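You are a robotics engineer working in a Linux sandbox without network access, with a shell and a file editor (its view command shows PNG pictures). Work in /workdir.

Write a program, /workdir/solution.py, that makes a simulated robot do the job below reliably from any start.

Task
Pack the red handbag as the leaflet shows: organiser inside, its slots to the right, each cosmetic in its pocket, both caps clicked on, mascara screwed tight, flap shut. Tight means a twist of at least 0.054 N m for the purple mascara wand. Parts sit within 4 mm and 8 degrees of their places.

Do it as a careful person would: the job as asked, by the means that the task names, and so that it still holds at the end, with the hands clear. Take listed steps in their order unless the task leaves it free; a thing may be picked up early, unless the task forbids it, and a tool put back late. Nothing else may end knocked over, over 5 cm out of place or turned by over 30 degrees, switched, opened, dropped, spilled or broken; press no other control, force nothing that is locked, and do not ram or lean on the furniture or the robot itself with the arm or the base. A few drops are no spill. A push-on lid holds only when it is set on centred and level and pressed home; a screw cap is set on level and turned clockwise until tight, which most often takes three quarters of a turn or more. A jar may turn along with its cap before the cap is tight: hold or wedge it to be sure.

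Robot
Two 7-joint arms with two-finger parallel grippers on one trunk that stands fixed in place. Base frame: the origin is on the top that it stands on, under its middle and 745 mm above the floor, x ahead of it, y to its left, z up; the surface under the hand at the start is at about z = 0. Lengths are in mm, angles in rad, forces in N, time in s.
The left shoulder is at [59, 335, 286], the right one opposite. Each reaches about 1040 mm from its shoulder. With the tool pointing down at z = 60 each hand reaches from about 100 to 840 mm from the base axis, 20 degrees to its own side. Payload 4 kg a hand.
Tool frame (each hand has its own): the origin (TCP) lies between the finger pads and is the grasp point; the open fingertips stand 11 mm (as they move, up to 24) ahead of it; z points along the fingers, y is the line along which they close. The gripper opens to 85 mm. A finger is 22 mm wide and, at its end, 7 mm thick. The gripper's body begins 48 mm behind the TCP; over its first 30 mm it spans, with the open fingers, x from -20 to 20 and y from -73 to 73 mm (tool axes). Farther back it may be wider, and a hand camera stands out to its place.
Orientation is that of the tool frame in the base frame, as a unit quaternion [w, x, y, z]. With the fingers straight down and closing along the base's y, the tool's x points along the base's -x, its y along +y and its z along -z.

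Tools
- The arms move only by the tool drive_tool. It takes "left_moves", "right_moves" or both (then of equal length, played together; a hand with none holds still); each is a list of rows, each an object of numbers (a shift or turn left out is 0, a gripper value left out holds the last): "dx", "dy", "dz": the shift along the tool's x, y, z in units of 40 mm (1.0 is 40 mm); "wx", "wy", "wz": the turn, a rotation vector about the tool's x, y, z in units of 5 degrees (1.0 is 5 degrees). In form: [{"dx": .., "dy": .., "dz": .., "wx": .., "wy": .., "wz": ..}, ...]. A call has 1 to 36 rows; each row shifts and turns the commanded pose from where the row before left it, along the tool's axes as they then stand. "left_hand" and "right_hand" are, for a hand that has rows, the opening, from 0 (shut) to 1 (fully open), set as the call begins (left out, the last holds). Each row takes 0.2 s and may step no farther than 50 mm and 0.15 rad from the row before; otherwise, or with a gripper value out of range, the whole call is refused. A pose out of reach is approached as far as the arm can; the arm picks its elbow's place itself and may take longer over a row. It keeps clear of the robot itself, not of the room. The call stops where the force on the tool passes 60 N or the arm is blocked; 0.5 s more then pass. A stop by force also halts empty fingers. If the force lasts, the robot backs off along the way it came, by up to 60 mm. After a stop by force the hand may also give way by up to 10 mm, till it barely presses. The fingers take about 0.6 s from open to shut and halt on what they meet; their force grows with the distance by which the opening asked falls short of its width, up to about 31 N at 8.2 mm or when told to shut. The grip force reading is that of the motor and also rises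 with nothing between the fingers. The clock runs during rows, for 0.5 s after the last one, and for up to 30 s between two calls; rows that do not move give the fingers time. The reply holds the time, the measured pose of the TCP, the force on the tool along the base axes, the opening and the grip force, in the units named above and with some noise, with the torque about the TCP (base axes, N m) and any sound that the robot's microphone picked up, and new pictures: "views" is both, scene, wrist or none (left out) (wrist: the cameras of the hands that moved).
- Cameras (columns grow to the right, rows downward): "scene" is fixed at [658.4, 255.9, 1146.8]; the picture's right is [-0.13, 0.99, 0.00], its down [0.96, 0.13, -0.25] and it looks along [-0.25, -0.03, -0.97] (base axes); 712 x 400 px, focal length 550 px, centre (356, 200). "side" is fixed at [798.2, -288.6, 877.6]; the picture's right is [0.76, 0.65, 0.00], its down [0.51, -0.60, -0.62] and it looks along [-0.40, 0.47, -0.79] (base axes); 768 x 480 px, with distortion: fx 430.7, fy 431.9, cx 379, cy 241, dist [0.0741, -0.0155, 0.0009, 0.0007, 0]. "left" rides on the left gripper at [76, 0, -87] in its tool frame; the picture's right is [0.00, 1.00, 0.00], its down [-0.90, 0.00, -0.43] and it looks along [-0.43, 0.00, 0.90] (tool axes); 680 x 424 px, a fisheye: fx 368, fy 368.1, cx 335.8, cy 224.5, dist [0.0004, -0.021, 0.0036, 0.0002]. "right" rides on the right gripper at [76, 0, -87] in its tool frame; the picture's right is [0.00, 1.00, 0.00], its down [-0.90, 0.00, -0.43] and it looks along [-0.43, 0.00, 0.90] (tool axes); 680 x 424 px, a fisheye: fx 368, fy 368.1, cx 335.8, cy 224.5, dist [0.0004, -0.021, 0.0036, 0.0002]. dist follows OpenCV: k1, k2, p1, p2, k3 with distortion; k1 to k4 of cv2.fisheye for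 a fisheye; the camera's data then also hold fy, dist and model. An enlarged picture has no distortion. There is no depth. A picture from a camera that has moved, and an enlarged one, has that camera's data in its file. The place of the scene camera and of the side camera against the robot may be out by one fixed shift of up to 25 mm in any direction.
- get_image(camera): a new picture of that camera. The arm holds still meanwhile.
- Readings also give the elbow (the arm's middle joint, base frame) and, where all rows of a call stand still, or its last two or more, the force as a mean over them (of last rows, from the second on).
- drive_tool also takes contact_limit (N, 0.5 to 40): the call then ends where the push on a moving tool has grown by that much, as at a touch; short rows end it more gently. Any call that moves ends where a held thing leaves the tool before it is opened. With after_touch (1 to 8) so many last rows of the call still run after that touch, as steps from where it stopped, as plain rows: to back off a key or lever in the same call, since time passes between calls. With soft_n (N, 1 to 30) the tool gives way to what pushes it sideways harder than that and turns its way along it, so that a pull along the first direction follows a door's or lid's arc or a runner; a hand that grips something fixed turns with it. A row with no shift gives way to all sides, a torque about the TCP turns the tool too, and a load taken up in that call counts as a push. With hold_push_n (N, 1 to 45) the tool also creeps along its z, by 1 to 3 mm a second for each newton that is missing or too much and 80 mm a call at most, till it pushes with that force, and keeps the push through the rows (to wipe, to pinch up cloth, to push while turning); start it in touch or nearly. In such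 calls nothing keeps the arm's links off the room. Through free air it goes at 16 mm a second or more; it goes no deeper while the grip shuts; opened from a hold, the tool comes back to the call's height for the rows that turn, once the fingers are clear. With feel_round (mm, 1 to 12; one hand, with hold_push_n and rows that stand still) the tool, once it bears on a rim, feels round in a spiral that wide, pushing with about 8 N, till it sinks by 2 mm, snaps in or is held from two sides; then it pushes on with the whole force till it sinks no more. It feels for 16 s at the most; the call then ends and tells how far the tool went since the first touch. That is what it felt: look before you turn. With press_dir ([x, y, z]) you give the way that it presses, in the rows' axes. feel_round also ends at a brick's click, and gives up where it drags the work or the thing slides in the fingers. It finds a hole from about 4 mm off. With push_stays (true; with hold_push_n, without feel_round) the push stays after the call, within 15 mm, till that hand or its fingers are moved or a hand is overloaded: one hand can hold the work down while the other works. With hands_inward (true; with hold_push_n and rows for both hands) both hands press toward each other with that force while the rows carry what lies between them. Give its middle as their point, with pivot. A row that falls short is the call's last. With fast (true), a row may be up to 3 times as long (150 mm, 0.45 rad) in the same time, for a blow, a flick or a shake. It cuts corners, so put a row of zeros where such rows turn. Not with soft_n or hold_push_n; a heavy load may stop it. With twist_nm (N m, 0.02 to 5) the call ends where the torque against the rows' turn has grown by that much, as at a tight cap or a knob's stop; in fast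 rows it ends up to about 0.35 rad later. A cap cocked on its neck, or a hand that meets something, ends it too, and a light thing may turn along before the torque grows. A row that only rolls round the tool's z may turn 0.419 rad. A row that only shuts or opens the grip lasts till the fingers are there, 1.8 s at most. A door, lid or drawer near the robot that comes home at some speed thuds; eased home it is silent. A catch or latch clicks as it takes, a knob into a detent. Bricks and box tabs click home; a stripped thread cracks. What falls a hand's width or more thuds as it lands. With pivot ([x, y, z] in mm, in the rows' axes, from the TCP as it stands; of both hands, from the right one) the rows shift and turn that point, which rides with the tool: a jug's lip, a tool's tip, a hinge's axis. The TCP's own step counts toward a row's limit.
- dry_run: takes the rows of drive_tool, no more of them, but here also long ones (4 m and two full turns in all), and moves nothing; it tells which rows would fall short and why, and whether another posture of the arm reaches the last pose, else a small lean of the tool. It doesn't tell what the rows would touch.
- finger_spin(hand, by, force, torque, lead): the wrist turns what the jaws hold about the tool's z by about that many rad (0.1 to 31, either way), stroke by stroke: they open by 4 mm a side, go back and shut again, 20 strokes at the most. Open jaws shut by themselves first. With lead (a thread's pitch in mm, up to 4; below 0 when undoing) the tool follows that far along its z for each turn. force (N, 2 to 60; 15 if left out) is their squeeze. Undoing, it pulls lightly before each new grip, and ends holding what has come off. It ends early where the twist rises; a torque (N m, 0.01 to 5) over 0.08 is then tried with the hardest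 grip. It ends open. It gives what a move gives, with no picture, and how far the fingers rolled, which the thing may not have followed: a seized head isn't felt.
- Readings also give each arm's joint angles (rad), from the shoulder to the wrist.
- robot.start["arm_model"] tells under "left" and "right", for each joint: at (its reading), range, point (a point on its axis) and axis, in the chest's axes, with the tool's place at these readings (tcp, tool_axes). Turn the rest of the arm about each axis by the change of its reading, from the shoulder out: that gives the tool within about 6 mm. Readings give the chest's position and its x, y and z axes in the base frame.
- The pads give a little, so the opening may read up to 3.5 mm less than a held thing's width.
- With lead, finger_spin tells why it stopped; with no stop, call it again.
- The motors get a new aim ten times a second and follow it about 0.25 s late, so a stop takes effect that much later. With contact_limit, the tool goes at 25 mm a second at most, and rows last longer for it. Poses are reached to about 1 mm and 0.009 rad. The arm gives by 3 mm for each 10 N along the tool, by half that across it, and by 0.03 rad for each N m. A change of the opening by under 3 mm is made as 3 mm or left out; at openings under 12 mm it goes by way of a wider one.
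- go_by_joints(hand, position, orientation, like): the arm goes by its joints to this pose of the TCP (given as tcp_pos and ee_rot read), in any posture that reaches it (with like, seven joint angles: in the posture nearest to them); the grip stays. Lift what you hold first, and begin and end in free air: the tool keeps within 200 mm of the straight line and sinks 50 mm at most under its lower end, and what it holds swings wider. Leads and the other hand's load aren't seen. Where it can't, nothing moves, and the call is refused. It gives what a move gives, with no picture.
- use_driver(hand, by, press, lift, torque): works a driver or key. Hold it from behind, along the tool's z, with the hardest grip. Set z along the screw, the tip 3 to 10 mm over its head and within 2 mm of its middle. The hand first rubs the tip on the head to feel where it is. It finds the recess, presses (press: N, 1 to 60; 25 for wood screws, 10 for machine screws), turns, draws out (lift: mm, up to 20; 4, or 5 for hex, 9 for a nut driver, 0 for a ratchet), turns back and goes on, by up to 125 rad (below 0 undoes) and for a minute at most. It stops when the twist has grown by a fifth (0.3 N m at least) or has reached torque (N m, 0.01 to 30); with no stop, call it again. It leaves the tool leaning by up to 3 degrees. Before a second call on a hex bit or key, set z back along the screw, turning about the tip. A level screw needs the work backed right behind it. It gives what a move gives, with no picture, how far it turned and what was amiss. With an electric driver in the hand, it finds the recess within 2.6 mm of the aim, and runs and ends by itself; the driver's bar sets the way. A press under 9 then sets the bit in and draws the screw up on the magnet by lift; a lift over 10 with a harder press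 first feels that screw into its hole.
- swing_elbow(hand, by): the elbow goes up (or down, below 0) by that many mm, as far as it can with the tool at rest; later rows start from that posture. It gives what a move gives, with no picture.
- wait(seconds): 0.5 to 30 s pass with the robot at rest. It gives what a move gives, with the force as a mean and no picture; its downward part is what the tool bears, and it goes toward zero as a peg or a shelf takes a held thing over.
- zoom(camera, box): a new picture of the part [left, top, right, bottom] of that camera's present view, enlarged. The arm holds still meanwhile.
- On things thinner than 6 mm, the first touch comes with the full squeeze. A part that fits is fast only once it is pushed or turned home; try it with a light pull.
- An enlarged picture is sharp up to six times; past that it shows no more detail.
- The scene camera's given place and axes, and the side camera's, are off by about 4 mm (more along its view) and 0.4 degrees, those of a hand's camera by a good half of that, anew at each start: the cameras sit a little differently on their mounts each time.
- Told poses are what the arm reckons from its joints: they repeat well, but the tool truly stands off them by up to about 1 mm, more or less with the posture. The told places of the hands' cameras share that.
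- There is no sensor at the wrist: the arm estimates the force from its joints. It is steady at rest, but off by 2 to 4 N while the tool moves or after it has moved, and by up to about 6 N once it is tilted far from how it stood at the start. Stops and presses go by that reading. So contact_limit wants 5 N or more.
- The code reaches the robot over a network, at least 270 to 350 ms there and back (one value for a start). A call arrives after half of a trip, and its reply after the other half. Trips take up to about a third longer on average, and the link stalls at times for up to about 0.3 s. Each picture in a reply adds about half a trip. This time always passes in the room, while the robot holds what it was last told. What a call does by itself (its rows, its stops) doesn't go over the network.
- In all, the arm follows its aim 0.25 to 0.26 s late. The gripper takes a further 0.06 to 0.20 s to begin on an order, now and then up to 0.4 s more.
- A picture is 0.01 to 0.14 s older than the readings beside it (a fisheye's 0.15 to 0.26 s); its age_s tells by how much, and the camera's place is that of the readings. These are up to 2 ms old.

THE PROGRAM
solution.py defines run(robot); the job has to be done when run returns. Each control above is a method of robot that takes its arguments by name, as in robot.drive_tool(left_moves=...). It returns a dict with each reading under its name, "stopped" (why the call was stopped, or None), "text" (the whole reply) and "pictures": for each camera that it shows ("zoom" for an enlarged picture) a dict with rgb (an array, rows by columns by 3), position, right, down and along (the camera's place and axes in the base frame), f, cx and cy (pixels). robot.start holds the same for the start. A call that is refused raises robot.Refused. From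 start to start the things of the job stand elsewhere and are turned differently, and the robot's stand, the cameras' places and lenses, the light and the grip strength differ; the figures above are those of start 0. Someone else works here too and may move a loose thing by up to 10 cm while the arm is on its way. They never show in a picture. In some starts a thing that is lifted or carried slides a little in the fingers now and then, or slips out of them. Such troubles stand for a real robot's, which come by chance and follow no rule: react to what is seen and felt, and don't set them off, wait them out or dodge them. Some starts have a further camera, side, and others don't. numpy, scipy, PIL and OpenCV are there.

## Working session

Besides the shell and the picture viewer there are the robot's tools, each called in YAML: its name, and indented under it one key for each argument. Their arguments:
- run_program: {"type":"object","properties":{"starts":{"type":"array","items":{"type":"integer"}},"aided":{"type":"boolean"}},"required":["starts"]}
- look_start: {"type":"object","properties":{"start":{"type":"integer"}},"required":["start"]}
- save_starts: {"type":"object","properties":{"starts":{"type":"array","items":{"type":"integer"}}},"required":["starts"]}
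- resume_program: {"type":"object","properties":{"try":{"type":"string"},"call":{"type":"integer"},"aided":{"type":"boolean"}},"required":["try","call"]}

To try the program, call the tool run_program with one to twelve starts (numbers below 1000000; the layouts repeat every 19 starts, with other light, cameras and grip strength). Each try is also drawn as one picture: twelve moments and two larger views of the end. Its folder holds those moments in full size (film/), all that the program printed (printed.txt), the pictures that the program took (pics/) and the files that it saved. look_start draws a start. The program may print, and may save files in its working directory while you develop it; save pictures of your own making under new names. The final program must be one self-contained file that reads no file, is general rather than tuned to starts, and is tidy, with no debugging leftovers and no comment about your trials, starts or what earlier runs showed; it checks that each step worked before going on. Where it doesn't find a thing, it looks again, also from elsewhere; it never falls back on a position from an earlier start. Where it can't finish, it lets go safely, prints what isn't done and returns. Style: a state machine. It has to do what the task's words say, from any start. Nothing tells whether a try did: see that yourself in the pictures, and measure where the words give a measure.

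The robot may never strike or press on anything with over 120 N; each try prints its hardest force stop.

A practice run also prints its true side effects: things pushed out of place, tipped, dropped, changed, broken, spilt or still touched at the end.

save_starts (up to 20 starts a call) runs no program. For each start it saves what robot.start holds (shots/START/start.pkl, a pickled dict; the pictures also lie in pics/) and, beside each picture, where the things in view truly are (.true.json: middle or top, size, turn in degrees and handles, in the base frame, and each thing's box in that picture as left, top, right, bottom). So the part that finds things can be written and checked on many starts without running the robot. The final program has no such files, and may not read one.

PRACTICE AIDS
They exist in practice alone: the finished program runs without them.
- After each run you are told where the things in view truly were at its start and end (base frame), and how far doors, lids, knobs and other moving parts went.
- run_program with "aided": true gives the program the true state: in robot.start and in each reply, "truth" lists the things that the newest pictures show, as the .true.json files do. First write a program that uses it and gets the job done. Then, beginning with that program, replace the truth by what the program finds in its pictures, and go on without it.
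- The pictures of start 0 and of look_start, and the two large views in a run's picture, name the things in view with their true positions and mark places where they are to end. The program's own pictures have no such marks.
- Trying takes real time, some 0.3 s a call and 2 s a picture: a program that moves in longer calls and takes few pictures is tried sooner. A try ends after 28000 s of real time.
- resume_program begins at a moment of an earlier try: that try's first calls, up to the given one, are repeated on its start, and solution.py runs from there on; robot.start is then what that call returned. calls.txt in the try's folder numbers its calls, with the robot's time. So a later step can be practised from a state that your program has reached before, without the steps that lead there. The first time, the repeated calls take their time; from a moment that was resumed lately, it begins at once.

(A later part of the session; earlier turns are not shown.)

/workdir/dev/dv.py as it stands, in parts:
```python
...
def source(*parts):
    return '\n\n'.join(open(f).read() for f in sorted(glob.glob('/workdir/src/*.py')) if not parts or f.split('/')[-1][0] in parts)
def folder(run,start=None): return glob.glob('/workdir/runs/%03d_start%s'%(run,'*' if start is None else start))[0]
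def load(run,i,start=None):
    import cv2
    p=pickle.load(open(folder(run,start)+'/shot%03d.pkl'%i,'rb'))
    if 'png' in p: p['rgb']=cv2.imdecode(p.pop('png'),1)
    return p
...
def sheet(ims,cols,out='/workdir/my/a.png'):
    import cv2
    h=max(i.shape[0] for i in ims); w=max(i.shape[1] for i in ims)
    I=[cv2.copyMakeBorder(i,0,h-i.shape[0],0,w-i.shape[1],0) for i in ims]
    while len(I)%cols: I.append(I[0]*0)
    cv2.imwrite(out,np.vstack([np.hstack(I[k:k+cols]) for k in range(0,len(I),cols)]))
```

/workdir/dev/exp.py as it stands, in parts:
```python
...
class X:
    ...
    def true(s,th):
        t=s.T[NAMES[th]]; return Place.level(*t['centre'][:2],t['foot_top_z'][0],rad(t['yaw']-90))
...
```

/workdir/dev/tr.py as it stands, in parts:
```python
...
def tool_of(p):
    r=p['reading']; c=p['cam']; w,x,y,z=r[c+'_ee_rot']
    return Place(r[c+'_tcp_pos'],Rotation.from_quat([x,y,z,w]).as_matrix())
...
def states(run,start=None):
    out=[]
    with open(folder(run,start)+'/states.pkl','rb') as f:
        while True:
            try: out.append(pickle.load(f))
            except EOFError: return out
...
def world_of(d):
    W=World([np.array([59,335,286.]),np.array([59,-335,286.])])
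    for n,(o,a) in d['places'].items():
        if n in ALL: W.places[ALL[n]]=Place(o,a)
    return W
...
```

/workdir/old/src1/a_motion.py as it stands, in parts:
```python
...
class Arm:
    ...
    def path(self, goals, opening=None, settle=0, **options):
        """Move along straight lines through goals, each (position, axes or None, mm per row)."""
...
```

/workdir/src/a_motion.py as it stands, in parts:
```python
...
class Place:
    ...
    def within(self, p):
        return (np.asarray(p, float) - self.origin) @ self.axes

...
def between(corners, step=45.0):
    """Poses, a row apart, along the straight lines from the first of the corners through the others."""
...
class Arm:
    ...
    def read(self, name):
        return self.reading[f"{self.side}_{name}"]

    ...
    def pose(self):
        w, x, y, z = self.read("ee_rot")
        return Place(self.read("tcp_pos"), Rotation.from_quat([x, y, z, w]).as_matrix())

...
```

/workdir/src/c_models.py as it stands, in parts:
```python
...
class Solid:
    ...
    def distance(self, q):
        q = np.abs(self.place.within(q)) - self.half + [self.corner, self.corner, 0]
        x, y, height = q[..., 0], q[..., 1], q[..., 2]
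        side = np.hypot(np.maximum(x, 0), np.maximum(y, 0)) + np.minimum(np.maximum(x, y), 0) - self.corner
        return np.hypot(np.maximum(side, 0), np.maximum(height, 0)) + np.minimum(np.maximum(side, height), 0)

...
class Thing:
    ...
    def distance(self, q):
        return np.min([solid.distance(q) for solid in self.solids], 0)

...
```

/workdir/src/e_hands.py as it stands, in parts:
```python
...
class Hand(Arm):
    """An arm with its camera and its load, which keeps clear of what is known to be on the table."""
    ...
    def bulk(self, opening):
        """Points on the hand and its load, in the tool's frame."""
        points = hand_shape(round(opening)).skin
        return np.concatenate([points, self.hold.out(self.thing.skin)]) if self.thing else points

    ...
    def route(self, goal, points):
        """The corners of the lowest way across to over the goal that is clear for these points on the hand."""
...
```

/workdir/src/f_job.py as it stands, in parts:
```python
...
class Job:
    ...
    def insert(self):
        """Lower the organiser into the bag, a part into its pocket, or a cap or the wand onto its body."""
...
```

```bash
cd /workdir && sed -n 270,520p src/f_job.py; cat dev/hooks.py; cat dev/dv.py; cat /tmp/sub.py; cat /tmp/t.sh; cat /tmp/sh.py
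```

```text
        """Leave the thing on a free part of the board, from where it can be taken up better."""
        thing, hand, landing = self.thing, self.hand, self.plan.landing
        hand.travel(landing.shifted(35.0 * UP) @ hand.hold.inverse())
        hand.check_hold(hand.zoom(self.outline(thing), margin=40))
        hand.move(landing.shifted(12.0 * UP) @ hand.hold.inverse(), step=15.0)
        hand.feel(landing.shifted(-4.0 * UP) @ hand.hold.inverse(), 2.0)
        hand.release(12.0)
        self.places[thing] = landing
        hand.move(hand.pose.backed(60.0), step=20.0)
        return State.GRASP

    def over(self, target, height):
        """The hand's pose that has its load this high over the target."""
        hand, goal = self.hand, target.shifted(height * UP)
        if isinstance(hand.thing, Turned):
            turn = target.yaw + hand.thing.holds[0][1] - (goal @ hand.hold.inverse()).psi
            goal = Place(goal.origin, about_z(turn) @ goal.axes)
        return goal @ hand.hold.inverse()

    def line_up(self):
        """Bring the load down to just over its place, with an eye on both; gives that place."""
        thing, hand, entry = self.thing, self.hand, self.entry(self.thing)
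        if thing is ORGANISER:
            hand.travel(hand.cleared(self.over(self.seat(thing) @ Place([-60.0, 0.0, 0.0]), 147.0), hand.opening))
            view = hand.zoom(self.outline(thing), self.places[BAG].out(BAG.rim[0]))
            hand.check_hold(view)
            self.confirm(view, BAG)
            hand.move(hand.pose.shifted(self.places[BAG].axes @ [60.0, 0.0, 0.0]))
            return self.seat(thing)
        hand.travel(self.over(self.seat(thing), CRUISE - self.seat(thing).origin[2]))
        view = hand.zoom(self.outline(thing), self.outline(ORGANISER))
        hand.check_hold(view)
        self.confirm(view, ORGANISER)
        hand.move(self.over(self.seat(thing), entry + 20.0), step=20.0)
        target = self.seat(thing)
        view = hand.zoom(self.outline(thing), target.out(np.array([[-35, -45, 25], [35, 45, 25], [35, -45, 25], [-35, 45, 25]])))
        hand.check_hold(view)
        place, share = self.world.refit([view], ORGANISER, self.places[ORGANISER], (2.0, 1.0, 0.6))
        if share > 0.4:
            self.place_organiser(place)
        return self.seat(thing)

    def insert(self):
        """Lower the organiser into the bag, a part into its pocket, or a cap or the wand onto its body."""
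        thing, hand, entry = self.thing, self.hand, self.entry(self.thing)
        target = self.line_up()
        for gap in (10.0, 3.0):
            hand.move(self.over(target, entry + gap), step=10.0)
        goal = self.over(target, -3.0)
        lowest = (100.0 if thing is COMPACT else 94.0) + tip_reach(hand.width)
        goal = goal.raised_to(max(goal.origin[2], lowest))
        deep_enough = max(goal.origin[2] + 3.0, self.over(target, entry - 10.0 if thing in POCKETS else 10.0).origin[2])
        hand.feel(goal, 3.0)
        if hand.pose.origin[2] > deep_enough and thing is not ORGANISER:
            hand.drive([np.zeros(6)] * 3, hold_push_n=8.0, feel_round=3.0)
            hand.ease()
        if hand.pose.origin[2] > deep_enough:
            raise Trouble(f"the {thing.name} does not go in")
        hand.release(20.0 if thing is ORGANISER else 4.5)
        self.places[thing] = target
        hand.move(hand.pose.raised_to(CRUISE + 25.0), step=20.0)
        return self.after_insertion()

    def after_insertion(self):
        return State.SCREW if self.thing is WAND else State.PRESS if self.thing in SEATS else State.CHECK

    def tips_at(self, thing, height, opening=0.0):
        """The hand as it is turned, upright, with its fingertips this high over the top of the seated thing."""
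        return Place.hand(self.seat(thing).out((thing.length + height + tip_reach(opening)) * UP), self.hand.pose.psi)

    def proud(self, thing):
        """How far the shut fingertips are over where the top of the seated thing should be."""
        return self.hand.pose.origin[2] - self.tips_at(thing, 0.0).origin[2]

    def touch_top(self, thing, most=7.0):
        """Set the shut fingertips on the thing's top, which may stand proud by this much."""
        self.hand.move(self.tips_at(thing, 9.0), step=15.0, opening=0.0)
        self.hand.feel(self.tips_at(thing, -3.0), 2.0)
        if not -1.9 < self.proud(thing) < most:
            raise Trouble(f"the top of the {thing.name} is not felt where it should be")

    def press(self):
        """Press a cap home with the fingertips until it clicks."""
        thing, hand = self.thing, self.use(self.hands[0])
        seat = self.seat(thing)
        hand.travel(Place.hand(at_height(seat.origin, CRUISE + 25.0), seat.yaw + thing.holds[0][1]))
        hand.grip(0.0)
        self.touch_top(thing)
        for force in (18.0, 30.0):
            if not hand.heard("snap", "click"):
                hand.bear(force)
        home = hand.heard("snap", "click") or self.proud(thing) < 0.5
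        hand.withdraw()
        if not home:
            raise Trouble(f"the {thing.name} has not clicked on")
        return State.CHECK

    def screw(self):
        """Run the wand down between the pads, then tighten it under a push that keeps the tube from turning."""
        hand = self.use(self.hands[0])
        seat = self.seat(WAND)
        hand.travel(Place.hand(at_height(seat.origin, CRUISE + 25.0), seat.yaw + WAND.holds[0][1]), 24.0)
        for _ in range(5):
            stroke = hand.rewind()
            for height in (-7.0, -9.0):
                hand.move(self.tips_at(WAND, height, 16.0), step=15.0)
            if abs(hand.grip(0.0) - WAND.holds[0][2]) > 3.5:
                raise Trouble("the wand is not between the fingers")
            hand.bear(8.0)
            hand.roll(stroke, hold_push_n=8.0)
            hand.ease()
            hand.grip(24.0)
            hand.move(self.tips_at(WAND, -6.0, 16.0), step=10.0)
        hand.move(self.tips_at(WAND, 14.0), step=15.0)
        hand.grip(0.0)
        for _ in range(5):
            stroke = hand.rewind()
            self.touch_top(WAND)
            hand.bear(SCREW_PUSH)
            before = self.proud(WAND)
            hand.roll(stroke, hold_push_n=SCREW_PUSH)
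            tight = before - self.proud(WAND) < 0.6 and self.proud(WAND) < 1.0
            hand.ease()
            hand.move(self.tips_at(WAND, 14.0), step=15.0)
            if tight:
                return State.CHECK
        raise Trouble("the wand does not come tight")

    def centre(self):
        """Measure the organiser against the bag, and shift it by its tab until it sits in the middle."""
        hand = self.use(self.hands[0])
        for _ in range(4):
            bag = self.places[BAG]
            hand.travel(hand.cleared(Place.hand(bag.out([-35.0, 0.0, 250.0]), bag.yaw, 0.25), WIDE), WIDE)
            view = hand.zoom(bag.out(BAG.rim[0]), self.outline(ORGANISER))
            self.confirm(view, BAG)
            self.confirm(view, ORGANISER, 0.3)
            place, seat = self.places[ORGANISER], self.seat(ORGANISER)
            if np.linalg.norm((place.out(ORGANISER.corners) - seat.out(ORGANISER.corners)), axis=1).max() < 2.0:
                self.packed += [ORGANISER] * (ORGANISER not in self.packed)
                return State.CHOOSE
            tab = Place.hand([0.0, 0.0, ORGANISER.length - 8.0 + tip_reach(10.0)], 0.0)
            hand.travel((place @ tab).backed(25.0), 17.0)
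            if hand.feel(place @ tab, 3.0) > 2.0 or abs(hand.grip(0.0) - 9.0) > 3.5:
                raise Trouble("the organiser's tab is not between the fingers")
            hand.move(seat @ place.inverse() @ hand.pose, step=1.0)
            hand.grip(15.0)
            self.place_organiser(seat)
        raise Trouble("the organiser does not stay in the middle of the bag")

    @staticmethod
    def flap_path(aside):
        """The hand's poses, in the bag's frame, that lever the flap up by its lip and tip it over its hinge."""
        path = []
        for angle in np.radians(np.arange(176, 73, -2)):
            along, down = FLAP_LONG + 11.0 * abs(np.cos(angle)), np.interp(np.degrees(angle), [55, 90, 172], [62, 44, 26])
            path.append(Place.hand(HINGE + rotvec([0, -angle, 0]) @ [along, aside, -down], 0.0).backed(tip_reach(50.0)))
        return [path[0].backed(90.0), path[0].backed(55.0)] + path

    def shut(self):
        ways = [(hand, self.flap_path(aside)) for hand in self.hands for aside in (0.0, -70.0, 70.0)]
        ways = [(hand, path) for hand, path in ways if hand.reaches(*[self.places[BAG] @ pose for pose in path[::9] + path[2:3]])
                and self.world.room(hand_shape(50).skin, [self.places[BAG] @ pose for pose in path[:3]], [BAG]) > 12.0]
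        if not ways:
            raise Trouble("no hand can get behind the flap")
        hand, path = ways[self.troubles // 2 % len(ways)]
        self.use(hand).travel(self.places[BAG] @ path[0], 50.0)
        path = [self.places[BAG] @ pose for pose in path]
        hand.move(path[1])
        if hand.feel(path[2], 5.0) > 3.0:
            raise Trouble("the fingers met something behind the flap")
        hand.follow(path[3:], rest=8)
        self.clicked = hand.heard("click")
        hand.move(hand.pose.raised_to(330.0))
        return State.LATCH

    def latch(self):
        """See that the flap is down; unless its catch was heard to take, press it and feel that it is home."""
        views = self.overlook(self.places[BAG].origin, self.places[BAG].yaw)
        bag = self.places.pop(BAG)
        down = self.world.borne_out(views, SHUT_BAG, bag, 10.0) > max(0.6, self.world.borne_out(views, BAG, bag, 10.0))
        self.places[BAG] = bag
        if not down:
            raise Trouble("the flap is not down")
        if not self.clicked:
            top = bag @ Place.hand([25.0, 0.0, HINGE[2] + 2.5 + tip_reach(0.0)], 0.0)
            self.hand.travel(top.backed(45.0), 0.0)
            self.hand.feel(top.backed(-3.0), 3.0)
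            self.hand.bear(15.0)
            home = self.hand.heard("click") or abs(self.hand.pose.origin[2] - top.origin[2]) < 2.0
            self.hand.withdraw()
            if not home:
                raise Trouble("the flap has not caught")
        self.closed = True
        return State.LEAVE

    # ------------------------------------------------------------ ways out

    def recover(self):
        """Get clear, look at the bag again, and go back to the state that fits what is now held and known."""
        hand = self.hand
        hand.withdraw()
        if self.failed is State.SURVEY:
            return State.SURVEY
        if self.failed is State.SHUT:
            return State.LATCH
        if self.failed in (State.INSERT, State.PRESS, State.SCREW, State.CHECK, State.CENTRE, State.LATCH):
            bag = self.places[BAG]
            try:
                views = self.sight_bag([bag, self.places[BOARD]])
            finally:
                self.places.setdefault(BAG, bag)
            if ORGANISER in self.packed:
                guess = self.places[BAG] @ bag.inverse() @ self.places[ORGANISER]
                self.place_organiser(guess)
                self.place_organiser(self.world.refit(views, ORGANISER, guess, (8.0, 4.0, 2.0, 1.0))[0])
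        if hand.thing:
            return State.INSERT if self.plan.direct else State.SET_DOWN
        if self.failed is State.LATCH:
            return State.SHUT
        return State.CENTRE if self.failed is State.CENTRE and self.thing in self.packed else State.FIND

    def carry_aside(self):
        hand = self.hand
        for spot in self.planner.spots(hand.thing)[:1] if hand.thing else ():
            landing = self.world.resting(hand.thing, self.places[hand.thing].axes, spot, BOARD_TOP)
            hand.travel(landing.shifted(20.0 * UP) @ hand.hold.inverse())

    def leave(self):
        """Put down what is still held, and take the hand away, as far as each can be done."""
        for step in (self.hand.withdraw, self.carry_aside, self.hand.put_down, self.hand.withdraw, self.hand.park):
            try:
                step()
            except Trouble as trouble:
                print(f"leave: {trouble}")
        return State.END


def run(robot):
    Job(robot).run()
"""dev only: run the job with logging"""
import sys; sys.path.insert(0,'/workdir/dev')
import time,traceback
exec(open('/workdir/dev/tr.py').read())
def wrap_log(cls,name,fmt):
    f=getattr(cls,name)
    def g(self,*a,**k):
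        t0=time.process_time(); r=f(self,*a,**k); m=fmt(self,r,*a,**k)
        if m: log('   ',name,m,'(%.1fs)'%(time.process_time()-t0))
        return r
    setattr(cls,name,g)
DEPTH=[0]
def quiet(cls,name):
    f=getattr(cls,name)
    def g(self,*a,**k):
        DEPTH[0]+=1
        try: return f(self,*a,**k)
        finally: DEPTH[0]-=1
    setattr(cls,name,g)
ROBOT=[None]; OV=[0]
def tr(th):
    t=ROBOT[0].truth.get(NAMES.get(th)) if ROBOT[0] else None
    return '' if not t else 'TRUE %s %s t%s'%(t['centre'],t['yaw'],t['tilt'])
def draw(W,view,pairs,tag):
    g=[]
    for th,pl in pairs: g+=W.outline(th,pl,view,True)
    im=overlay(view,g); cv2.putText(im,tag,(5,20),0,.6,(0,255,255),2); cv2.imwrite('ov%03d.jpg'%OV[0],im); OV[0]+=1
    return 'ov%03d'%(OV[0]-1)
for n in ('search','oriented'): quiet(World,n)
quiet(Planner,'plan')
wrap_log(World,'search',lambda W,r,views,th,*a,**k:'%s -> %s %.2f %s'%(th.name,show(th,r[0]),r[1],tr(th)))
wrap_log(World,'refit',lambda W,r,views,th,g,*a,**k:None if DEPTH[0] else '%s share %.2f moved %s %s %s'%(show(th,r[0]),r[1],(r[0].origin-g.origin).round(1),tr(th),draw(W,views[-1],[(th,r[0])],'%s %.2f'%(th.name,r[1])) if views else ''))
wrap_log(World,'borne_out',lambda W,r,views,th,*a,**k:None if DEPTH[0] else '%s %.2f'%(th.name,r))
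wrap_log(World,'hollowness',lambda W,r,view,th,pl:'%s %s %s'%(th.name,r,draw(W,view,[(th,pl)],'hollow')))
def plan_text(P,r,th,pl,*a):
    if DEPTH[0]: return
    if r is None: return 'none'
    return '%s %s cost %.2f direct %s tcp %s psi %.0f axis %s open %.0f out %d landing %s'%(th.name,r.hand.side,r.cost,r.direct,r.pose.origin.round(),np.degrees(r.pose.psi),r.pose.axis.round(2),r.opening,len(r.way_out),show(th,r.landing))
wrap_log(Planner,'plan',plan_text)
def terr(h,th,old):
    t=ROBOT[0].truth.get(NAMES.get(th))
    if not t: return ''
    e=h.pose.within(t['centre'])-old.out(th.middle)
    return '%s true-old(tool) %s tilt %s'%('SLID' if np.linalg.norm(e)>3.2 or 2<t['tilt']<45 else '',e.round(1),t['tilt'])
_ch=Hand.check_hold
def check_hold(self,view):
    old=self.hold; t0=time.process_time(); _ch(self,view); th=self.thing; pl=self.pose@self.hold
    sh=self.world.fit([view],th,pl,self.pose,[.01,0,0,0,0,0],(.6,))[1]; ag=self.world.borne_out([view],th,pl,0.) if 0 else self.world.agreement(self.world.patches([view],th,pl),pl,0.)
    log('    hold',th.name,'shift',(self.hold.origin-old.origin).round(1),'turn',np.degrees(unrot(self.hold.axes@old.axes.T)).round(1),'share %.2f agree %.2f'%(sh,ag),terr(self,th,old),draw(self.world,view,[(th,pl)],'hold'),'(%.1fs)'%(time.process_time()-t0))
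Hand.check_hold=check_hold
def state_hook(name):
    f=getattr(Job,name)
    def g(self):
        log('==',name.upper(),self.thing and self.thing.name,'call',ROBOT[0].n,'t',ROBOT[0].last['t'])
        ROBOT[0].snap(self,name)
        if STOP and STOP(self,name): raise SystemExit
        try: return f(self)
        except Trouble as e: log('!! TROUBLE',e); raise
    setattr(Job,name,g)
STOP=None
for st in State:
    if st is not State.END: state_hook(st.name.lower())
def snap(s,job,name):
    d=dict(state=name,call=s.n,places={th.name:(pl.origin,pl.axes) for th,pl in job.places.items()},cams={h.side:(h.camera.mount.copy(),h.camera.grey,h.camera.balanced,h.parked) for h in job.hands},
      packed=[t.name for t in job.packed],sure=[t.name for t in job.sure],thing=job.thing and job.thing.name,hand=job.hand.side,calibrated=job.calibrated,
      hold=job.hand.thing and (job.hand.hold.origin,job.hand.hold.axes,job.hand.width))
    with open('states.pkl','ab') as f: pickle.dump(d,f)
Log.snap=snap
def dev_run(robot):
    pickle.dump({k:v for k,v in robot.start.items()},open('start.pkl','wb')); robot=ROBOT[0]=Log(robot)
    try: Job(robot).run()
    except SystemExit: pass
    except Exception: log(traceback.format_exc()); print(traceback.format_exc()[-900:])
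    log('END t',robot.last['t'],'calls',robot.n,'cpu %.0f'%time.process_time())
def restore(robot,run,start,call=None,state=None):
    """a Job as it stood at the last snapshot at or before the call"""
    robot=ROBOT[0]=Log(robot); now=robot.start
    f=folder(run,start)+'/start.pkl'
    robot.start=pickle.load(open(f if os.path.exists(f) else '/workdir/shots/%d/start.pkl'%start,'rb'))
    J=Job(robot); d=[x for x in states(run,start) if x['call']<=call and state in(None,x['state'])][-1]
    for n,(o,a) in d['places'].items():
        if n in ALL: J.places[ALL[n]]=Place(o,a)
    H={h.side:h for h in J.hands}
    for k,h in H.items():
        h.camera.mount,h.camera.grey,h.camera.balanced,h.parked=d['cams'][k]; h.reading=now
    J.packed=[ALL[n] for n in d['packed']]; J.sure={ALL[n] for n in d['sure']}; J.thing=ALL.get(d['thing']); J.hand=H[d['hand']]; J.calibrated=d['calibrated']
    if d['hold']:
        J.hand.thing=J.thing; J.hand.hold=Place(*d['hold'][:2]); J.hand.width=d['hold'][2]; J.plan=Grasp(None,0,0,True)
    robot.n=call; robot.last=now
    return J
def rel(J):
    J.hand.look(); T=ROBOT[0].truth; w,t=T['purple mascara wand'],T['purple mascara']
    return 'rel %d wand %s %s tube %s'%((t['yaw']-w['yaw'])%360,w['yaw'],w['foot_top_z'],t['yaw'])

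_fo=Arm.follow
def follow(self,poses,*a,**k):
    j=np.array(self.read("joint angles")); n=ROBOT[0].n
    for pose in poses:
        for _ in range(3):
            tool,points,axes=self.forward(j); sl=np.r_[np.cross(axes,tool.origin-points).T/1000,axes.T]
            j=j+sl.T@np.linalg.solve(sl@sl.T+1e-4*np.eye(6),np.r_[(pose.origin-tool.origin)/1000,unrot(pose.axes@tool.axes.T)])
    r=_fo(self,poses,*a,**k); e=np.array(self.read('elbow'))
    if r and ROBOT[0].n==n+1 and np.linalg.norm(points[3]-e)>40: log('    ELBOW sim',points[3].round(),j,'real',self.read('joint angles'))
    if self.behind(e)>120: log('    BEHIND',round(self.behind(e)))
    return r
Arm.follow=follow
"""dev helpers: wraps robot to log calls"""
import sys,pickle,numpy as np,glob,os
np.set_printoptions(precision=2,suppress=True,linewidth=220)
def extra(r):
    keep=[l for l in r['text'].split('\n') if not l.startswith(('t:','left_','right_','chest','left joints','right joints','stops so far'))]
    return ' | '.join(keep)
def log(*a):
    with open('log.txt','a') as f: print(*a,file=f)
class Log:
    def __init__(s,robot,verbose=True):
        s.r=robot; s.start=dict(robot.start); s.Refused=robot.Refused; s.n=0; s.k=0; s.truth={}; s.v=verbose
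        if 'arm_model' not in s.start: s.start['arm_model']=pickle.load(open('/workdir/shots/0/start.pkl','rb'))['arm_model']
        s.upd(robot.start); s.last=robot.start
    def upd(s,r):
        for t in r.get('truth') or []: s.truth[t['name']]=t
    def __getattr__(s,name):
        def f(**k):
            r=getattr(s.r,name)(**k); s.n+=1; s.upd(r)
            if 'left_tcp_pos' in r: s.last=r
            if name in('zoom','get_image'):
                pic=dict(list(r['pictures'].values())[0]); pic['cam']=k['camera']; pic['truth']=r.get('truth'); pic['reading']={a:v for a,v in s.last.items() if a not in('pictures','truth','text')}
                import cv2
                pic['png']=cv2.imencode('.png',pic.pop('rgb'))[1]
                pickle.dump(pic,open('shot%03d.pkl'%s.k,'wb'))
                if s.v: log(' #%d shot %d'%(s.n,s.k),k['camera'],extra(r)[-80:] if 'heard' in r['text'] else '')
                s.k+=1
            elif s.v and name!='dry_run':
                h=k.get('hand') or ('right' if 'right_moves' in k else 'left')
                o={a:(round(v,2) if isinstance(v,float) else v) for a,v in k.items() if not a.endswith('_moves') and a not in('position','orientation','like','hand')}
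                log(' #%d'%s.n,name[:5],h[0],len(k.get(h+'_moves',[])),o or '',r[h+'_tcp_pos'],'F',r[h+'_contact_force'],'op',r[h+'_opening'],'E',[round(v) for v in r[h+'_elbow']],r['stopped'] or '',extra(r),'t',r['t'])
            return r
        return f
def source(*parts):
    return '\n\n'.join(open(f).read() for f in sorted(glob.glob('/workdir/src/*.py')) if not parts or f.split('/')[-1][0] in parts)
def folder(run,start=None): return glob.glob('/workdir/runs/%03d_start%s'%(run,'*' if start is None else start))[0]
def load(run,i,start=None):
    import cv2
    p=pickle.load(open(folder(run,start)+'/shot%03d.pkl'%i,'rb'))
    if 'png' in p: p['rgb']=cv2.imdecode(p.pop('png'),1)
    return p
def overlay(view,groups,s=1.0,gain=1.3):
    import cv2
    im=np.clip(255*(view.picture['rgb'][...,::-1]/255.)**(1/gain),0,255).astype(np.uint8)
    im=cv2.resize(im,None,fx=s,fy=s,interpolation=cv2.INTER_CUBIC if s>=1 else cv2.INTER_AREA)
    for g in groups:
        px=(view.project(g[0])+.5)*s-.5
        for (x,y),v in zip(px,g[4]):
            if abs(x)<5000 and abs(y)<5000 and v: cv2.circle(im,(int(x*16),int(y*16)),14,(0,255,0),-1,cv2.LINE_AA,4)
    return im
def sheet(ims,cols,out='/workdir/my/a.png'):
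    import cv2
    h=max(i.shape[0] for i in ims); w=max(i.shape[1] for i in ims)
    I=[cv2.copyMakeBorder(i,0,h-i.shape[0],0,w-i.shape[1],0) for i in ims]
    while len(I)%cols: I.append(I[0]*0)
    cv2.imwrite(out,np.vstack([np.hstack(I[k:k+cols]) for k in range(0,len(I),cols)]))
A,B,C,D,E,F=['/workdir/src/'+n for n in ('a_motion.py','b_view.py','c_models.py','d_world.py','e_hands.py','f_job.py')]
def sub(f,a,b,n=1):
    s=open(f).read(); assert s.count(a)>=1,(f,a); assert n==0 or s.count(a)==n,(f,a,s.count(a)); open(f,'w').write(s.replace(a,b))
def block(f,a,b,new):
    s=open(f).read(); i=s.index(a); j=s.index(b,i+1); open(f,'w').write(s[:i]+new+s[j:])
#!/bin/bash
# usage: t.sh run start pattern before after [nth]
f=/workdir/runs/$(printf %03d $1)_start$2/log.txt
n=$(grep -n -- "$3" $f | sed -n "${6:-1}p" | cut -d: -f1)
sed -n "$((n-$4>1?n-$4:1)),$((n+$5))p" $f | sed 's/stopped in row.*force on the tool changed.*t \([0-9.]*\)$/TOUCH t \1/; s/ ([0-9.]*s)$//' | cut -c1-${W:-210}
import sys,cv2; sys.path.insert(0,'/workdir/dev')
from dv import *
a=sys.argv[1].split(':'); d=folder(int(a[0]),a[1] if len(a)>1 else None)
ims=[cv2.imread(d+'/ov%03d.jpg'%int(i)) for i in sys.argv[3:]]
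c=int(sys.argv[2]); w=1500//c
sheet([cv2.resize(i,None,fx=min(w/i.shape[1],700/i.shape[0]),fy=min(w/i.shape[1],700/i.shape[0]),interpolation=cv2.INTER_AREA) for i in ims],c)
```

```bash
cd /workdir && W=230 /tmp/t.sh 34 18 "plan perfume" 14 16; ls runs/034_start18 | grep -v "ov\|shot"; ls runs/034_start18/film; python3 -c "
import json
d=json.load(open('shots/18/pics/000_scene.true.json')) if __import__('os').path.exists('shots/18/pics/000_scene.true.json') else None
print(d)" | cut -c1-1500; ls shots/18 shots/18/*
```

```text
== CHOOSE organiser call 46 t 99.5
== FIND perfume call 46 t 99.5
 #47 drive l 2  [326.8, 292.4, 253.7] F [-0.3, -1.3, -1.3] op 85.1 E [-22, 355, 698]   t 101.8
 #48 drive l 34 {'left_hand': 1.0} [33.2, 153.5, 253.4] F [0.6, -1.0, 0.1] op 85.1 E [53, 357, 706]   t 109.5
 #49 drive l 4  [34.1, 153.2, 144.6] F [-0.5, -0.2, 0.3] op 85.1 E [92, 264, 700]   t 111.2
 #50 shot 12 left 
 #51 drive l 6  [34.2, 153.7, 344.1] F [-0.7, 0.0, -1.3] op 85.1 E [37, 390, 702]   t 114.8
 #52 drive l 36 {'left_hand': 1.0} [191.8, 115.4, 360.4] F [-1.0, -0.9, -0.2] op 85.1 E [94, 276, 702]   t 122.9
 #53 drive l 17 {'left_hand': 1.0} [251.8, 118.0, 345.2] F [-0.1, -1.1, 0.3] op 85.1 E [106, 227, 691]   t 127.1
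 #54 drive l 6  [250.3, 118.6, 136.7] F [-0.8, -0.3, -0.3] op 85.1 E [145, 129, 645]   t 129.2
 #55 shot 13 left 
    search perfume -> perfume [145.4 257.6  11.5] LY -178 0.75 TRUE [145.0, 258.0, 11.0] -88.0 t90
    refit perfume [145.4 257.7  11.5] LY -178 share 0.42 moved [-0.  0.  0.] TRUE [145.0, 258.0, 11.0] -88.0 t90 ov011
== GRASP perfume call 55 t 129.2
    plan perfume right cost 4.22 direct False tcp [155. 250.  32.] psi -178 axis [ 0.25  0.34 -0.91] open 37 out 1 landing perfume [271.1  71.4  62. ] 99.8
 #56 drive l 2  [250.4, 118.7, 166.0] F [-0.3, -0.5, -0.5] op 85.1 E [137, 148, 657]   t 132.4
 #57 drive l 23  [284.0, 599.3, 400.3] F [1.6, -0.6, -0.6] op 85.1 E [90, 351, 705]   t 138.0
 #58 drive r 28 {'right_hand': 0.44} [137.0, 226.8, 209.4] F [-0.8, -0.7, 2.4] op 36.9 E [111, -139, 657]   t 145.8
 #59 drive r 4  [138.2, 226.3, 94.6] F [-0.5, -0.8, 0.4] op 36.9 E [94, -75, 619]   t 147.4
 #60 shot 14 right 
    refit perfume [145.7 257.8  11.5] LY -178 share 0.66 moved [0.3 0.1 0. ] TRUE [145.0, 258.0, 11.0] -88.0 t90 ov012
    borne_out perfume 0.56
 #61 drive r 3  [150.1, 241.7, 62.9] F [5.4, -0.8, 4.4] op 39.1 E [92, -48, 597]   t 149.4
 #62 drive r 10 {'contact_limit': 6.0} [151.2, 245.2, 61.8] F [2.2, 0.7, 2.9] op 39.1 E [94, -47, 595] TOUCH t 150.9
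!! TROUBLE the fingers met something on their way to the perfume
== RECOVER perfume call 62 t 150.9
 #63 drive r 8  [141.1, 230.0, 180.1] F [1.7, 0.0, 0.0] op 37.2 E [114, -123, 648]   t 153.3
== FIND perfume call 63 t 153.3
 #64 drive r 3  [140.6, 229.6, 269.0] F [0.3, 1.3, 0.8] op 37.2 E [117, -163, 668]   t 155.3
 #65 drive r 9 {'right_hand': 1.0} [229.6, 246.1, 334.5] F [0.2, -0.2, -1.3] op 85.1 E [238, -81, 575]   t 158.0
 #66 shot 15 right 
calls.txt
film
film.png
log.txt
pics
printed.txt
solution.py
start.pkl
states.pkl
00_0s.png
01_24s.png
02_53s.png
03_72s.png
04_92s.png
05_130s.png
06_155s.png
07_195s.png
08_233s.png
09_277s.png
10_349s.png
11_402s.png
{'time_s': 0.0, 'things': [{'name': 'red handbag', 'centre': [360.0, 290.0, 80.0], 'size': [250.0, 90.0, 115.0], 'yaw': 90.0, 'tilt': 0, 'foot_top_z': [22.0, 137.0], 'box': [319, 147, 417, 201]}, {'name': 'beige organiser', 'centre': [255.0, 32.0, 72.0], 'size': [232.0, 66.0, 100.0], 'yaw': 90.0, 'tilt': 0, 'foot_top_z': [22.0, 122.0], 'box': [234, 136, 314, 172]}, {'name': 'gold lipstick', 'centre': [473.0, -105.0, 36.0], 'size': [19.0, 19.0, 71.0], 'yaw': -103.0, 'tilt': 0, 'foot_top_z': [0.0, 71.0], 'box': [221, 230, 232, 242]}, {'name': 'purple mascara', 'centre': [375.0, 30.0, 41.0], 'size': [16.0, 16.0, 62.0], 'yaw': 90.0, 'tilt': 0, 'foot_top_z': [10.0, 72.0], 'box': [269, 188, 278, 200]}, {'name': 'teal perfume spray', 'centre': [145.0, 258.0, 11.0], 'size': [23.0, 23.0, 80.0], 'yaw': -88.0, 'tilt': 90, 'foot_top_z': [-2.0, 25.0]}, {'name': 'orange serum bottle', 'centre': [420.0, 490.0, 69.0], 'size': [28.0, 28.0, 93.0], 'yaw': 90.0, 'tilt': 0, 'foot_top_z': [22.0, 115.0], 'box': [437, 181, 450, 200]}, {'name': 'pink highlighter carton', 'centre': [310.0, 510.0, 46.0], 'size': [16.0, 46.0, 72.0], 'yaw':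 90.0, 'tilt': 0, 'foot_top_z': [10.0, 82.0], 'box': [438, 142, 450, 166]}, {'name': 'black blusher compact', 'centre': [310.0, 590.0, 40.0], 'size': [12.0, 44.0, 60.0], 'yaw': 90.0, 'tilt': 0, 'foot_top_z': [10.0, 70.0], 'box': [467, 142, 477, 163]}, {'name': 'gold lipstick cap', 'centre': [528.0, -51.0, 10.0], 'size': [19.0, 19.0, 42.0], 'yaw': -160.0, 'tilt': 90, 'f
shots/18/start.pkl

shots/18:
pics
start.pkl

shots/18/pics:
000_left.json
000_left.png
000_left.true.json
000_right.json
000_right.png
000_right.true.json
000_scene.json
000_scene.png
000_scene.true.json
000_side.json
000_side.png
000_side.true.json
```

```bash
cd /workdir && python3 /tmp/sh.py 34:18 2 11 12 && python3 - <<'E'
import sys; sys.path.insert(0,'/workdir/dev')
from dv import *
import cv2
ims=[load(34,i,18)['rgb'][...,::-1] for i in (12,13,14)]
ims=[cv2.resize(np.ascontiguousarray(i),None,fx=500/i.shape[0],fy=500/i.shape[0],interpolation=cv2.INTER_AREA) for i in ims]
sheet(ims,3,'/workdir/my/b.png')
E
```

```text
(no output)
```

View /workdir/my/b.png

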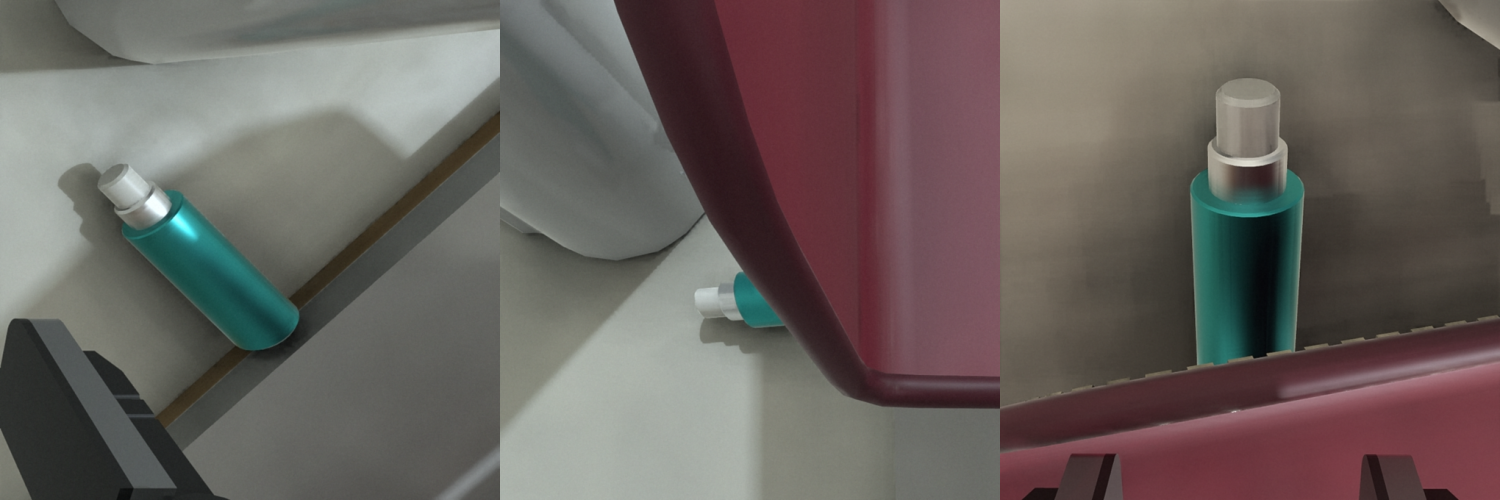

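View /workdir/runs/034_start18/film/05_130s.png

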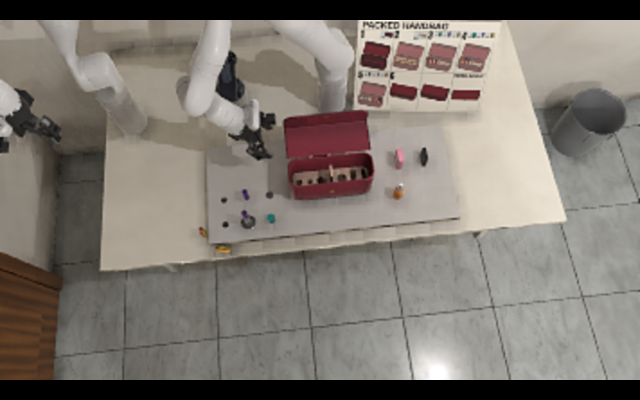

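```bash
cd /workdir && python3 - <<'E'
import sys; sys.path.insert(0,'/workdir/dev')
from dv import *
for i in (11,12,13,14,15):
    p=load(34,i,18)
    print(i,p['cam'],np.round(p['position']),[(t['centre'],t['yaw'],t['tilt']) for t in p['truth'] if 'handbag' in t['name']], [ (t['name'],t['centre']) for t in p['truth'] if 'flap' in t['name']])
S=None
exec(source())
import pickle
f=open('runs/034_start18/states.pkl','rb'); L=[]
while 1:
    try: L.append(pickle.load(f))
    except EOFError: break
d=[x for x in L if x['call']==55][-1]
print(d['places']['handbag'])
E
sed -n 54,64p runs/034_start18/calls.txt | cut -c1-200; tail -30 runs/034_start18/printed.txt
```

```text
54 129.2 s drive_tool
55 129.5 s zoom
56 132.4 s drive_tool
57 138.0 s drive_tool
58 145.8 s drive_tool
59 147.4 s drive_tool
60 147.7 s zoom
61 149.4 s drive_tool
62 150.9 s drive_tool
63 153.3 s drive_tool
64 155.3 s drive_tool
grasp: the fingers met something on their way to the perfume
find: the perfume is not to be seen
find: the perfume is not to be seen
find: the perfume is not to be seen
find: the perfume is not to be seen
find: the perfume is not to be seen
find: the perfume is not to be seen
find: the perfume is not to be seen
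Not done: perfume, mascara, lipstick, perfume cap, lipstick cap, mascara wand, blusher compact, highlighter carton, serum, flap.Traceback (most recent call last):
  File "<stdin>", line 5, in <module>
KeyError: 'yaw'
```

```bash
cd /workdir && python3 - <<'E'
import sys; sys.path.insert(0,'/workdir/dev')
from dv import *
for i in (11,12,13,14,15):
    p=load(34,i,18)
    print(i,p['cam'],np.round(p['position']),[t for t in p['truth'] if 'handbag' in t['name'] or 'flap' in t['name']])
E
cat dev/tr.py
```

```text
11 left [379. 293. 353.] [{'name': 'red handbag', 'centre': [360.0, 290.0, 80.0], 'size': [250.0, 90.0, 115.0], 'yaw': 90.0, 'tilt': 0, 'foot_top_z': [22.0, 137.0]}, {'name': 'red handbag flap', 'centre': [250.0, 290.0, 163.0], 'handles': [[221.0, 290.0, 216.0]], 'moves': 'turns', 'axis': [0.0, -1.0, 0.0], 'pivot': [314.0, 290.0, 140.0], 'now': 172.0, 'shut_open': [0.0, 172.0]}]
12 left [  2. 187. 251.] [{'name': 'red handbag', 'centre': [360.0, 290.0, 80.0], 'size': [250.0, 90.0, 115.0], 'yaw': 90.0, 'tilt': 0, 'foot_top_z': [22.0, 137.0]}, {'name': 'red handbag flap', 'centre': [250.0, 290.0, 163.0], 'handles': [[221.0, 290.0, 216.0]], 'moves': 'turns', 'axis': [0.0, -1.0, 0.0], 'pivot': [314.0, 290.0, 140.0], 'now': 172.0, 'shut_open': [0.0, 172.0]}]
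13 left [252. 138. 251.] [{'name': 'red handbag', 'centre': [360.0, 290.0, 80.0], 'size': [250.0, 90.0, 115.0], 'yaw': 90.0, 'tilt': 0, 'foot_top_z': [22.0, 137.0]}, {'name': 'red handbag flap', 'centre': [250.0, 290.0, 163.0], 'handles': [[221.0, 290.0, 216.0]], 'moves': 'turns', 'axis': [0.0, -1.0, 0.0], 'pivot': [314.0, 290.0, 140.0], 'now': 172.0, 'shut_open': [0.0, 172.0]}]
14 right [ 44. 200. 156.] [{'name': 'red handbag', 'centre': [312.0, 311.0, 93.0], 'size': [250.0, 90.0, 115.0], 'yaw': 88.0, 'tilt': 52, 'foot_top_z': [22.0, 164.0]}, {'name': 'red handbag flap', 'centre': [178.0, 317.0, 58.0], 'handles': [[119.0, 319.0, 68.0]], 'moves': 'turns', 'axis': [-0.04, -1.0, 0.0], 'pivot': [236.0, 314.0, 94.0], 'now': 172.0, 'shut_open': [0.0, 172.0]}, {'name': 'handbag leaflet', 'centre': [29.0, 620.0, 133.0], 'size': [420.0, 193.0, 265.0], 'yaw': 82.0, 'tilt': 0, 'foot_top_z': [0.0, 265.0]}]
15 right [186. 259. 440.] [{'name': 'red handbag', 'centre': [313.0, 315.0, 93.0], 'size': [250.0, 90.0, 115.0], 'yaw': 82.0, 'tilt': 53, 'foot_top_z': [22.0, 163.0]}, {'name': 'red handbag flap', 'centre': [181.0, 334.0, 56.0], 'handles': [[122.0, 343.0, 65.0]], 'moves': 'turns', 'axis': [-0.15, -0.99, 0.0], 'pivot': [238.0, 326.0, 92.0], 'now': 171.8, 'shut_open': [0.0, 172.0]}, {'name': 'handbag leaflet', 'centre': [29.0, 620.0, 133.0], 'size': [420.0, 193.0, 265.0], 'yaw': 82.0, 'tilt': 0, 'foot_top_z': [0.0, 265.0]}]
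import sys; sys.path.insert(0,'/workdir/dev')
from dv import *
exec(source(*globals().get('PARTS','abcdef')))
rad=np.radians
NAMES={LIPSTICK:'gold lipstick',MASCARA:'purple mascara',PERFUME:'teal perfume spray',SERUM:'orange serum bottle',LIPSTICK_CAP:'gold lipstick cap',PERFUME_CAP:'teal perfume cap',WAND:'purple mascara wand',CARTON:'pink highlighter carton',COMPACT:'black blusher compact',ORGANISER:'beige organiser',BAG:'red handbag',BOARD:'white work board',STAND:'steel wand stand'}
def true_places(T):
    P={}
    for th,n in NAMES.items():
        t=T.get(n)
        if t and t['tilt']<30: P[th]=Place.level([*t['centre'][:2],0 if th is BAG else t['foot_top_z'][0]],rad(t['yaw']-90))
    return P
def tool_of(p):
    r=p['reading']; c=p['cam']; w,x,y,z=r[c+'_ee_rot']
    return Place(r[c+'_tcp_pos'],Rotation.from_quat([x,y,z,w]).as_matrix())
def view_of(p,cam): return View(p,cam,[(hand_shape(round(p['reading'][p['cam']+'_opening']),False),tool_of(p))])
def show(th,pl): return 'None' if pl is None else '%s %s %s'%(th.name,pl.out(th.middle).round(1),('LY %.0f'%np.degrees(bearing(pl.axis)) if lying(pl) else round(np.degrees(pl.yaw),1)))
def states(run,start=None):
    out=[]
    with open(folder(run,start)+'/states.pkl','rb') as f:
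        while True:
            try: out.append(pickle.load(f))
            except EOFError: return out
ALL={t.name:t for t in [*NAMES,LEAFLET]}
def world_of(d):
    W=World([np.array([59,335,286.]),np.array([59,-335,286.])])
    for n,(o,a) in d['places'].items():
        if n in ALL: W.places[ALL[n]]=Place(o,a)
    return W
def cam_of(d,p):
    c=Camera(p); c.mount,c.grey,c.balanced,_=d['cams'][p['cam']]; return c
```

```bash
cd /workdir && cat > /tmp/q1.py <<'E'
exec(open('/workdir/dev/tr.py').read())
class R:
    start=pickle.load(open(folder(34,18)+'/start.pkl','rb')); Refused=Exception
d=[x for x in states(34,18) if x['call']==55][-1]
W=world_of(d)
p=load(34,13,18)
h=Hand(R,'left',W); h.reading=p['reading']
print(h.pose.origin,np.degrees(h.pose.psi),h.pose.axis, h.read('joint angles'))
pts=h.bulk(85)
cs=h.route(PARKS['left'],pts)
for c in cs: print('corner',c.origin,round(np.degrees(c.psi)),c.axis)
for q in between([h.pose]+cs):
    P=q.out(pts); dd=BAG.distance(W.places[BAG].within(P)); k=dd.argmin()
    print(q.origin.round(),round(np.degrees(q.psi)),'bag dist %.1f'%dd[k],P[k].round(),pts[k].round())
E
python3 /tmp/q1.py
```

```text
[250.3 118.6 136.7] 87.1710369473291 [ 0.02  0.52 -0.85] [1.194, 0.545, 0.115, 1.922, 0.229, 1.169, -2.745]
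corner [250.3  118.6  165.23] 87 [ 0.02  0.52 -0.85]
corner [288.26 141.67 181.85] 86 [-0.07  0.48 -0.88]
corner [323.14 172.53 199.61] 83 [-0.14  0.42 -0.9 ]
corner [353.16 210.66 218.48] 80 [-0.19  0.35 -0.92]
corner [376.66 255.13 238.38] 76 [-0.22  0.27 -0.94]
corner [392.2  304.61 259.26] 71 [-0.23  0.2  -0.95]
corner [398.64 357.43 281.03] 67 [-0.22  0.13 -0.97]
corner [395.23 411.64 303.62] 63 [-0.19  0.07 -0.98]
corner [381.69 465.13 326.91] 59 [-0.15  0.02 -0.99]
corner [358.24 515.71 350.82] 54 [-0.1  -0.   -0.99]
corner [325.61 561.3  375.22] 50 [-0.05 -0.01 -1.  ]
corner [285. 600. 400.] 46 [ 0.  0. -1.]
[250. 119. 165.] 87 bag dist 32.1 [206. 136. 162.] [ 11. -45.  11.]
[269. 130. 174.] 86 bag dist 17.6 [223. 148. 172.] [ 11. -47.  11.]
[288. 142. 182.] 86 bag dist 12.4 [234. 155. 188.] [  8. -56.   4.]
[306. 157. 191.] 85 bag dist 16.2 [237. 158. 232.] [  7. -74. -29.]
[323. 173. 200.] 83 bag dist 28.5 [253. 159. 236.] [-11. -74. -29.]
[338. 192. 209.] 82 bag dist 47.2 [379. 179. 184.] [-11.  47.  11.]
[353. 211. 218.] 80 bag dist 55.8 [393. 196. 193.] [-11.  47.  11.]
[365. 233. 228.] 78 bag dist 65.5 [404. 217. 202.] [-11.  47.  11.]
[377. 255. 238.] 76 bag dist 75.8 [415. 237. 212.] [-11.  47.  11.]
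[384. 280. 249.] 74 bag dist 87.7 [422. 259. 223.] [-11.  47.  11.]
[392. 305. 259.] 71 bag dist 99.9 [429. 282. 234.] [-11.  47.  11.]
[395. 331. 270.] 69 bag dist 112.0 [431. 306. 246.] [-11.  47.  11.]
[399. 357. 281.] 67 bag dist 124.3 [434. 331. 258.] [-11.  47.  11.]
[397. 385. 292.] 65 bag dist 136.2 [432. 356. 271.] [-11.  47.  11.]
[395. 412. 304.] 63 bag dist 142.2 [346. 428. 303.] [ -8. -50.  11.]
[388. 438. 315.] 61 bag dist 147.4 [341. 452. 313.] [-11. -47.  11.]
[382. 465. 327.] 59 bag dist 158.5 [334. 480. 323.] [-11. -47.  11.]
[370. 490. 339.] 57 bag dist 171.2 [323. 507. 334.] [-11. -47.  11.]
[358. 516. 351.] 54 bag dist 188.0 [314. 533. 344.] [-11. -45.  11.]
[342. 539. 363.] 52 bag dist 205.0 [299. 557. 355.] [-11. -45.  11.]
[326. 561. 375.] 50 bag dist 215.2 [352. 524. 363.] [-11.  45.  11.]
[305. 581. 388.] 48 bag dist 222.8 [333. 541. 376.] [-11.  47.  11.]
[285. 600. 400.] 46 bag dist 234.1 [311. 559. 389.] [-11.  47.  11.]
```

```bash
cd /workdir && grep -n "drive r\|jump r\|go_by r" runs/034_start18/log.txt | head -3 | cut -c1-200; cat > /tmp/q2.py <<'E'
exec(open('/workdir/dev/tr.py').read())
class R:
    start=pickle.load(open(folder(34,18)+'/start.pkl','rb')); Refused=Exception
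d=[x for x in states(34,18) if x['call']==55][-1]
W=world_of(d)
p=load(34,13,18); p2=load(34,14,18)
h=Hand(R,'right',W); h.reading=p['reading']
print(h.pose.origin,np.degrees(h.pose.psi),h.pose.axis, h.read('joint angles'))
pts=h.bulk(85)
cs=h.route(tool_of(p2),pts)
for q in between([h.pose]+cs):
    P=q.out(pts); dd=BAG.distance(W.places[BAG].within(P)); k=dd.argmin()
    print(q.origin.round(),round(np.degrees(q.psi)),q.axis,'bag dist %.1f'%dd[k],P[k].round(),pts[k].round())
E
python3 /tmp/q2.py | tail -14
```

```text
3: #2 drive r 28  [300.3, -420.2, 380.3] F [0.8, -1.6, -1.0] op 85.1 E [-7, -353, 701]   t 11.6
111: #58 drive r 28 {'right_hand': 0.44} [137.0, 226.8, 209.4] F [-0.8, -0.7, 2.4] op 36.9 E [111, -139, 657]   t 145.8
112: #59 drive r 4  [138.2, 226.3, 94.6] F [-0.5, -0.8, 0.4] op 36.9 E [94, -75, 619]   t 147.4
[419. -67. 290.] 94 [ 0.28 -0.01 -0.96] bag dist 239.5 [370.  27. 357.] [ 96. -22. -79.]
[411. -32. 283.] 103 [ 0.29  0.02 -0.96] bag dist 205.0 [352.  63. 349.] [102. -16. -79.]
[397.  -6. 277.] 109 [ 0.31  0.04 -0.95] bag dist 176.1 [326.  82. 341.] [102. -16. -79.]
[382.  20. 271.] 116 [ 0.31  0.06 -0.95] bag dist 149.6 [302. 101. 333.] [102. -16. -79.]
[367.  45. 265.] 122 [ 0.32  0.09 -0.94] bag dist 126.2 [278. 118. 326.] [102. -16. -79.]
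[353.  71. 260.] 129 [ 0.32  0.12 -0.94] bag dist 106.9 [255. 134. 318.] [102. -16. -79.]
[330.  94. 253.] 136 [ 0.32  0.14 -0.94] bag dist 92.7 [225. 146. 310.] [102. -16. -79.]
[307. 116. 247.] 142 [ 0.32  0.17 -0.93] bag dist 85.9 [276.  92. 220.] [ 11. -45.  11.]
[283. 139. 241.] 149 [ 0.32  0.2  -0.93] bag dist 59.9 [256. 111. 214.] [ 11. -45.  11.]
[260. 161. 235.] 155 [ 0.31  0.23 -0.92] bag dist 35.5 [237. 131. 208.] [ 11. -45.  11.]
[230. 178. 229.] 162 [ 0.3   0.26 -0.92] bag dist 14.1 [236. 224. 232.] [11. 45. 11.]
[199. 194. 222.] 169 [ 0.28  0.29 -0.91] bag dist 12.2 [221. 235. 230.] [-11.  45.  11.]
[169. 210. 215.] 176 [ 0.27  0.32 -0.91] bag dist 41.5 [186. 256. 224.] [-11.  47.  11.]
[138. 226. 209.] -178 [ 0.25  0.34 -0.91] bag dist 68.0 [153. 185. 185.] [-11. -47.  11.]
```

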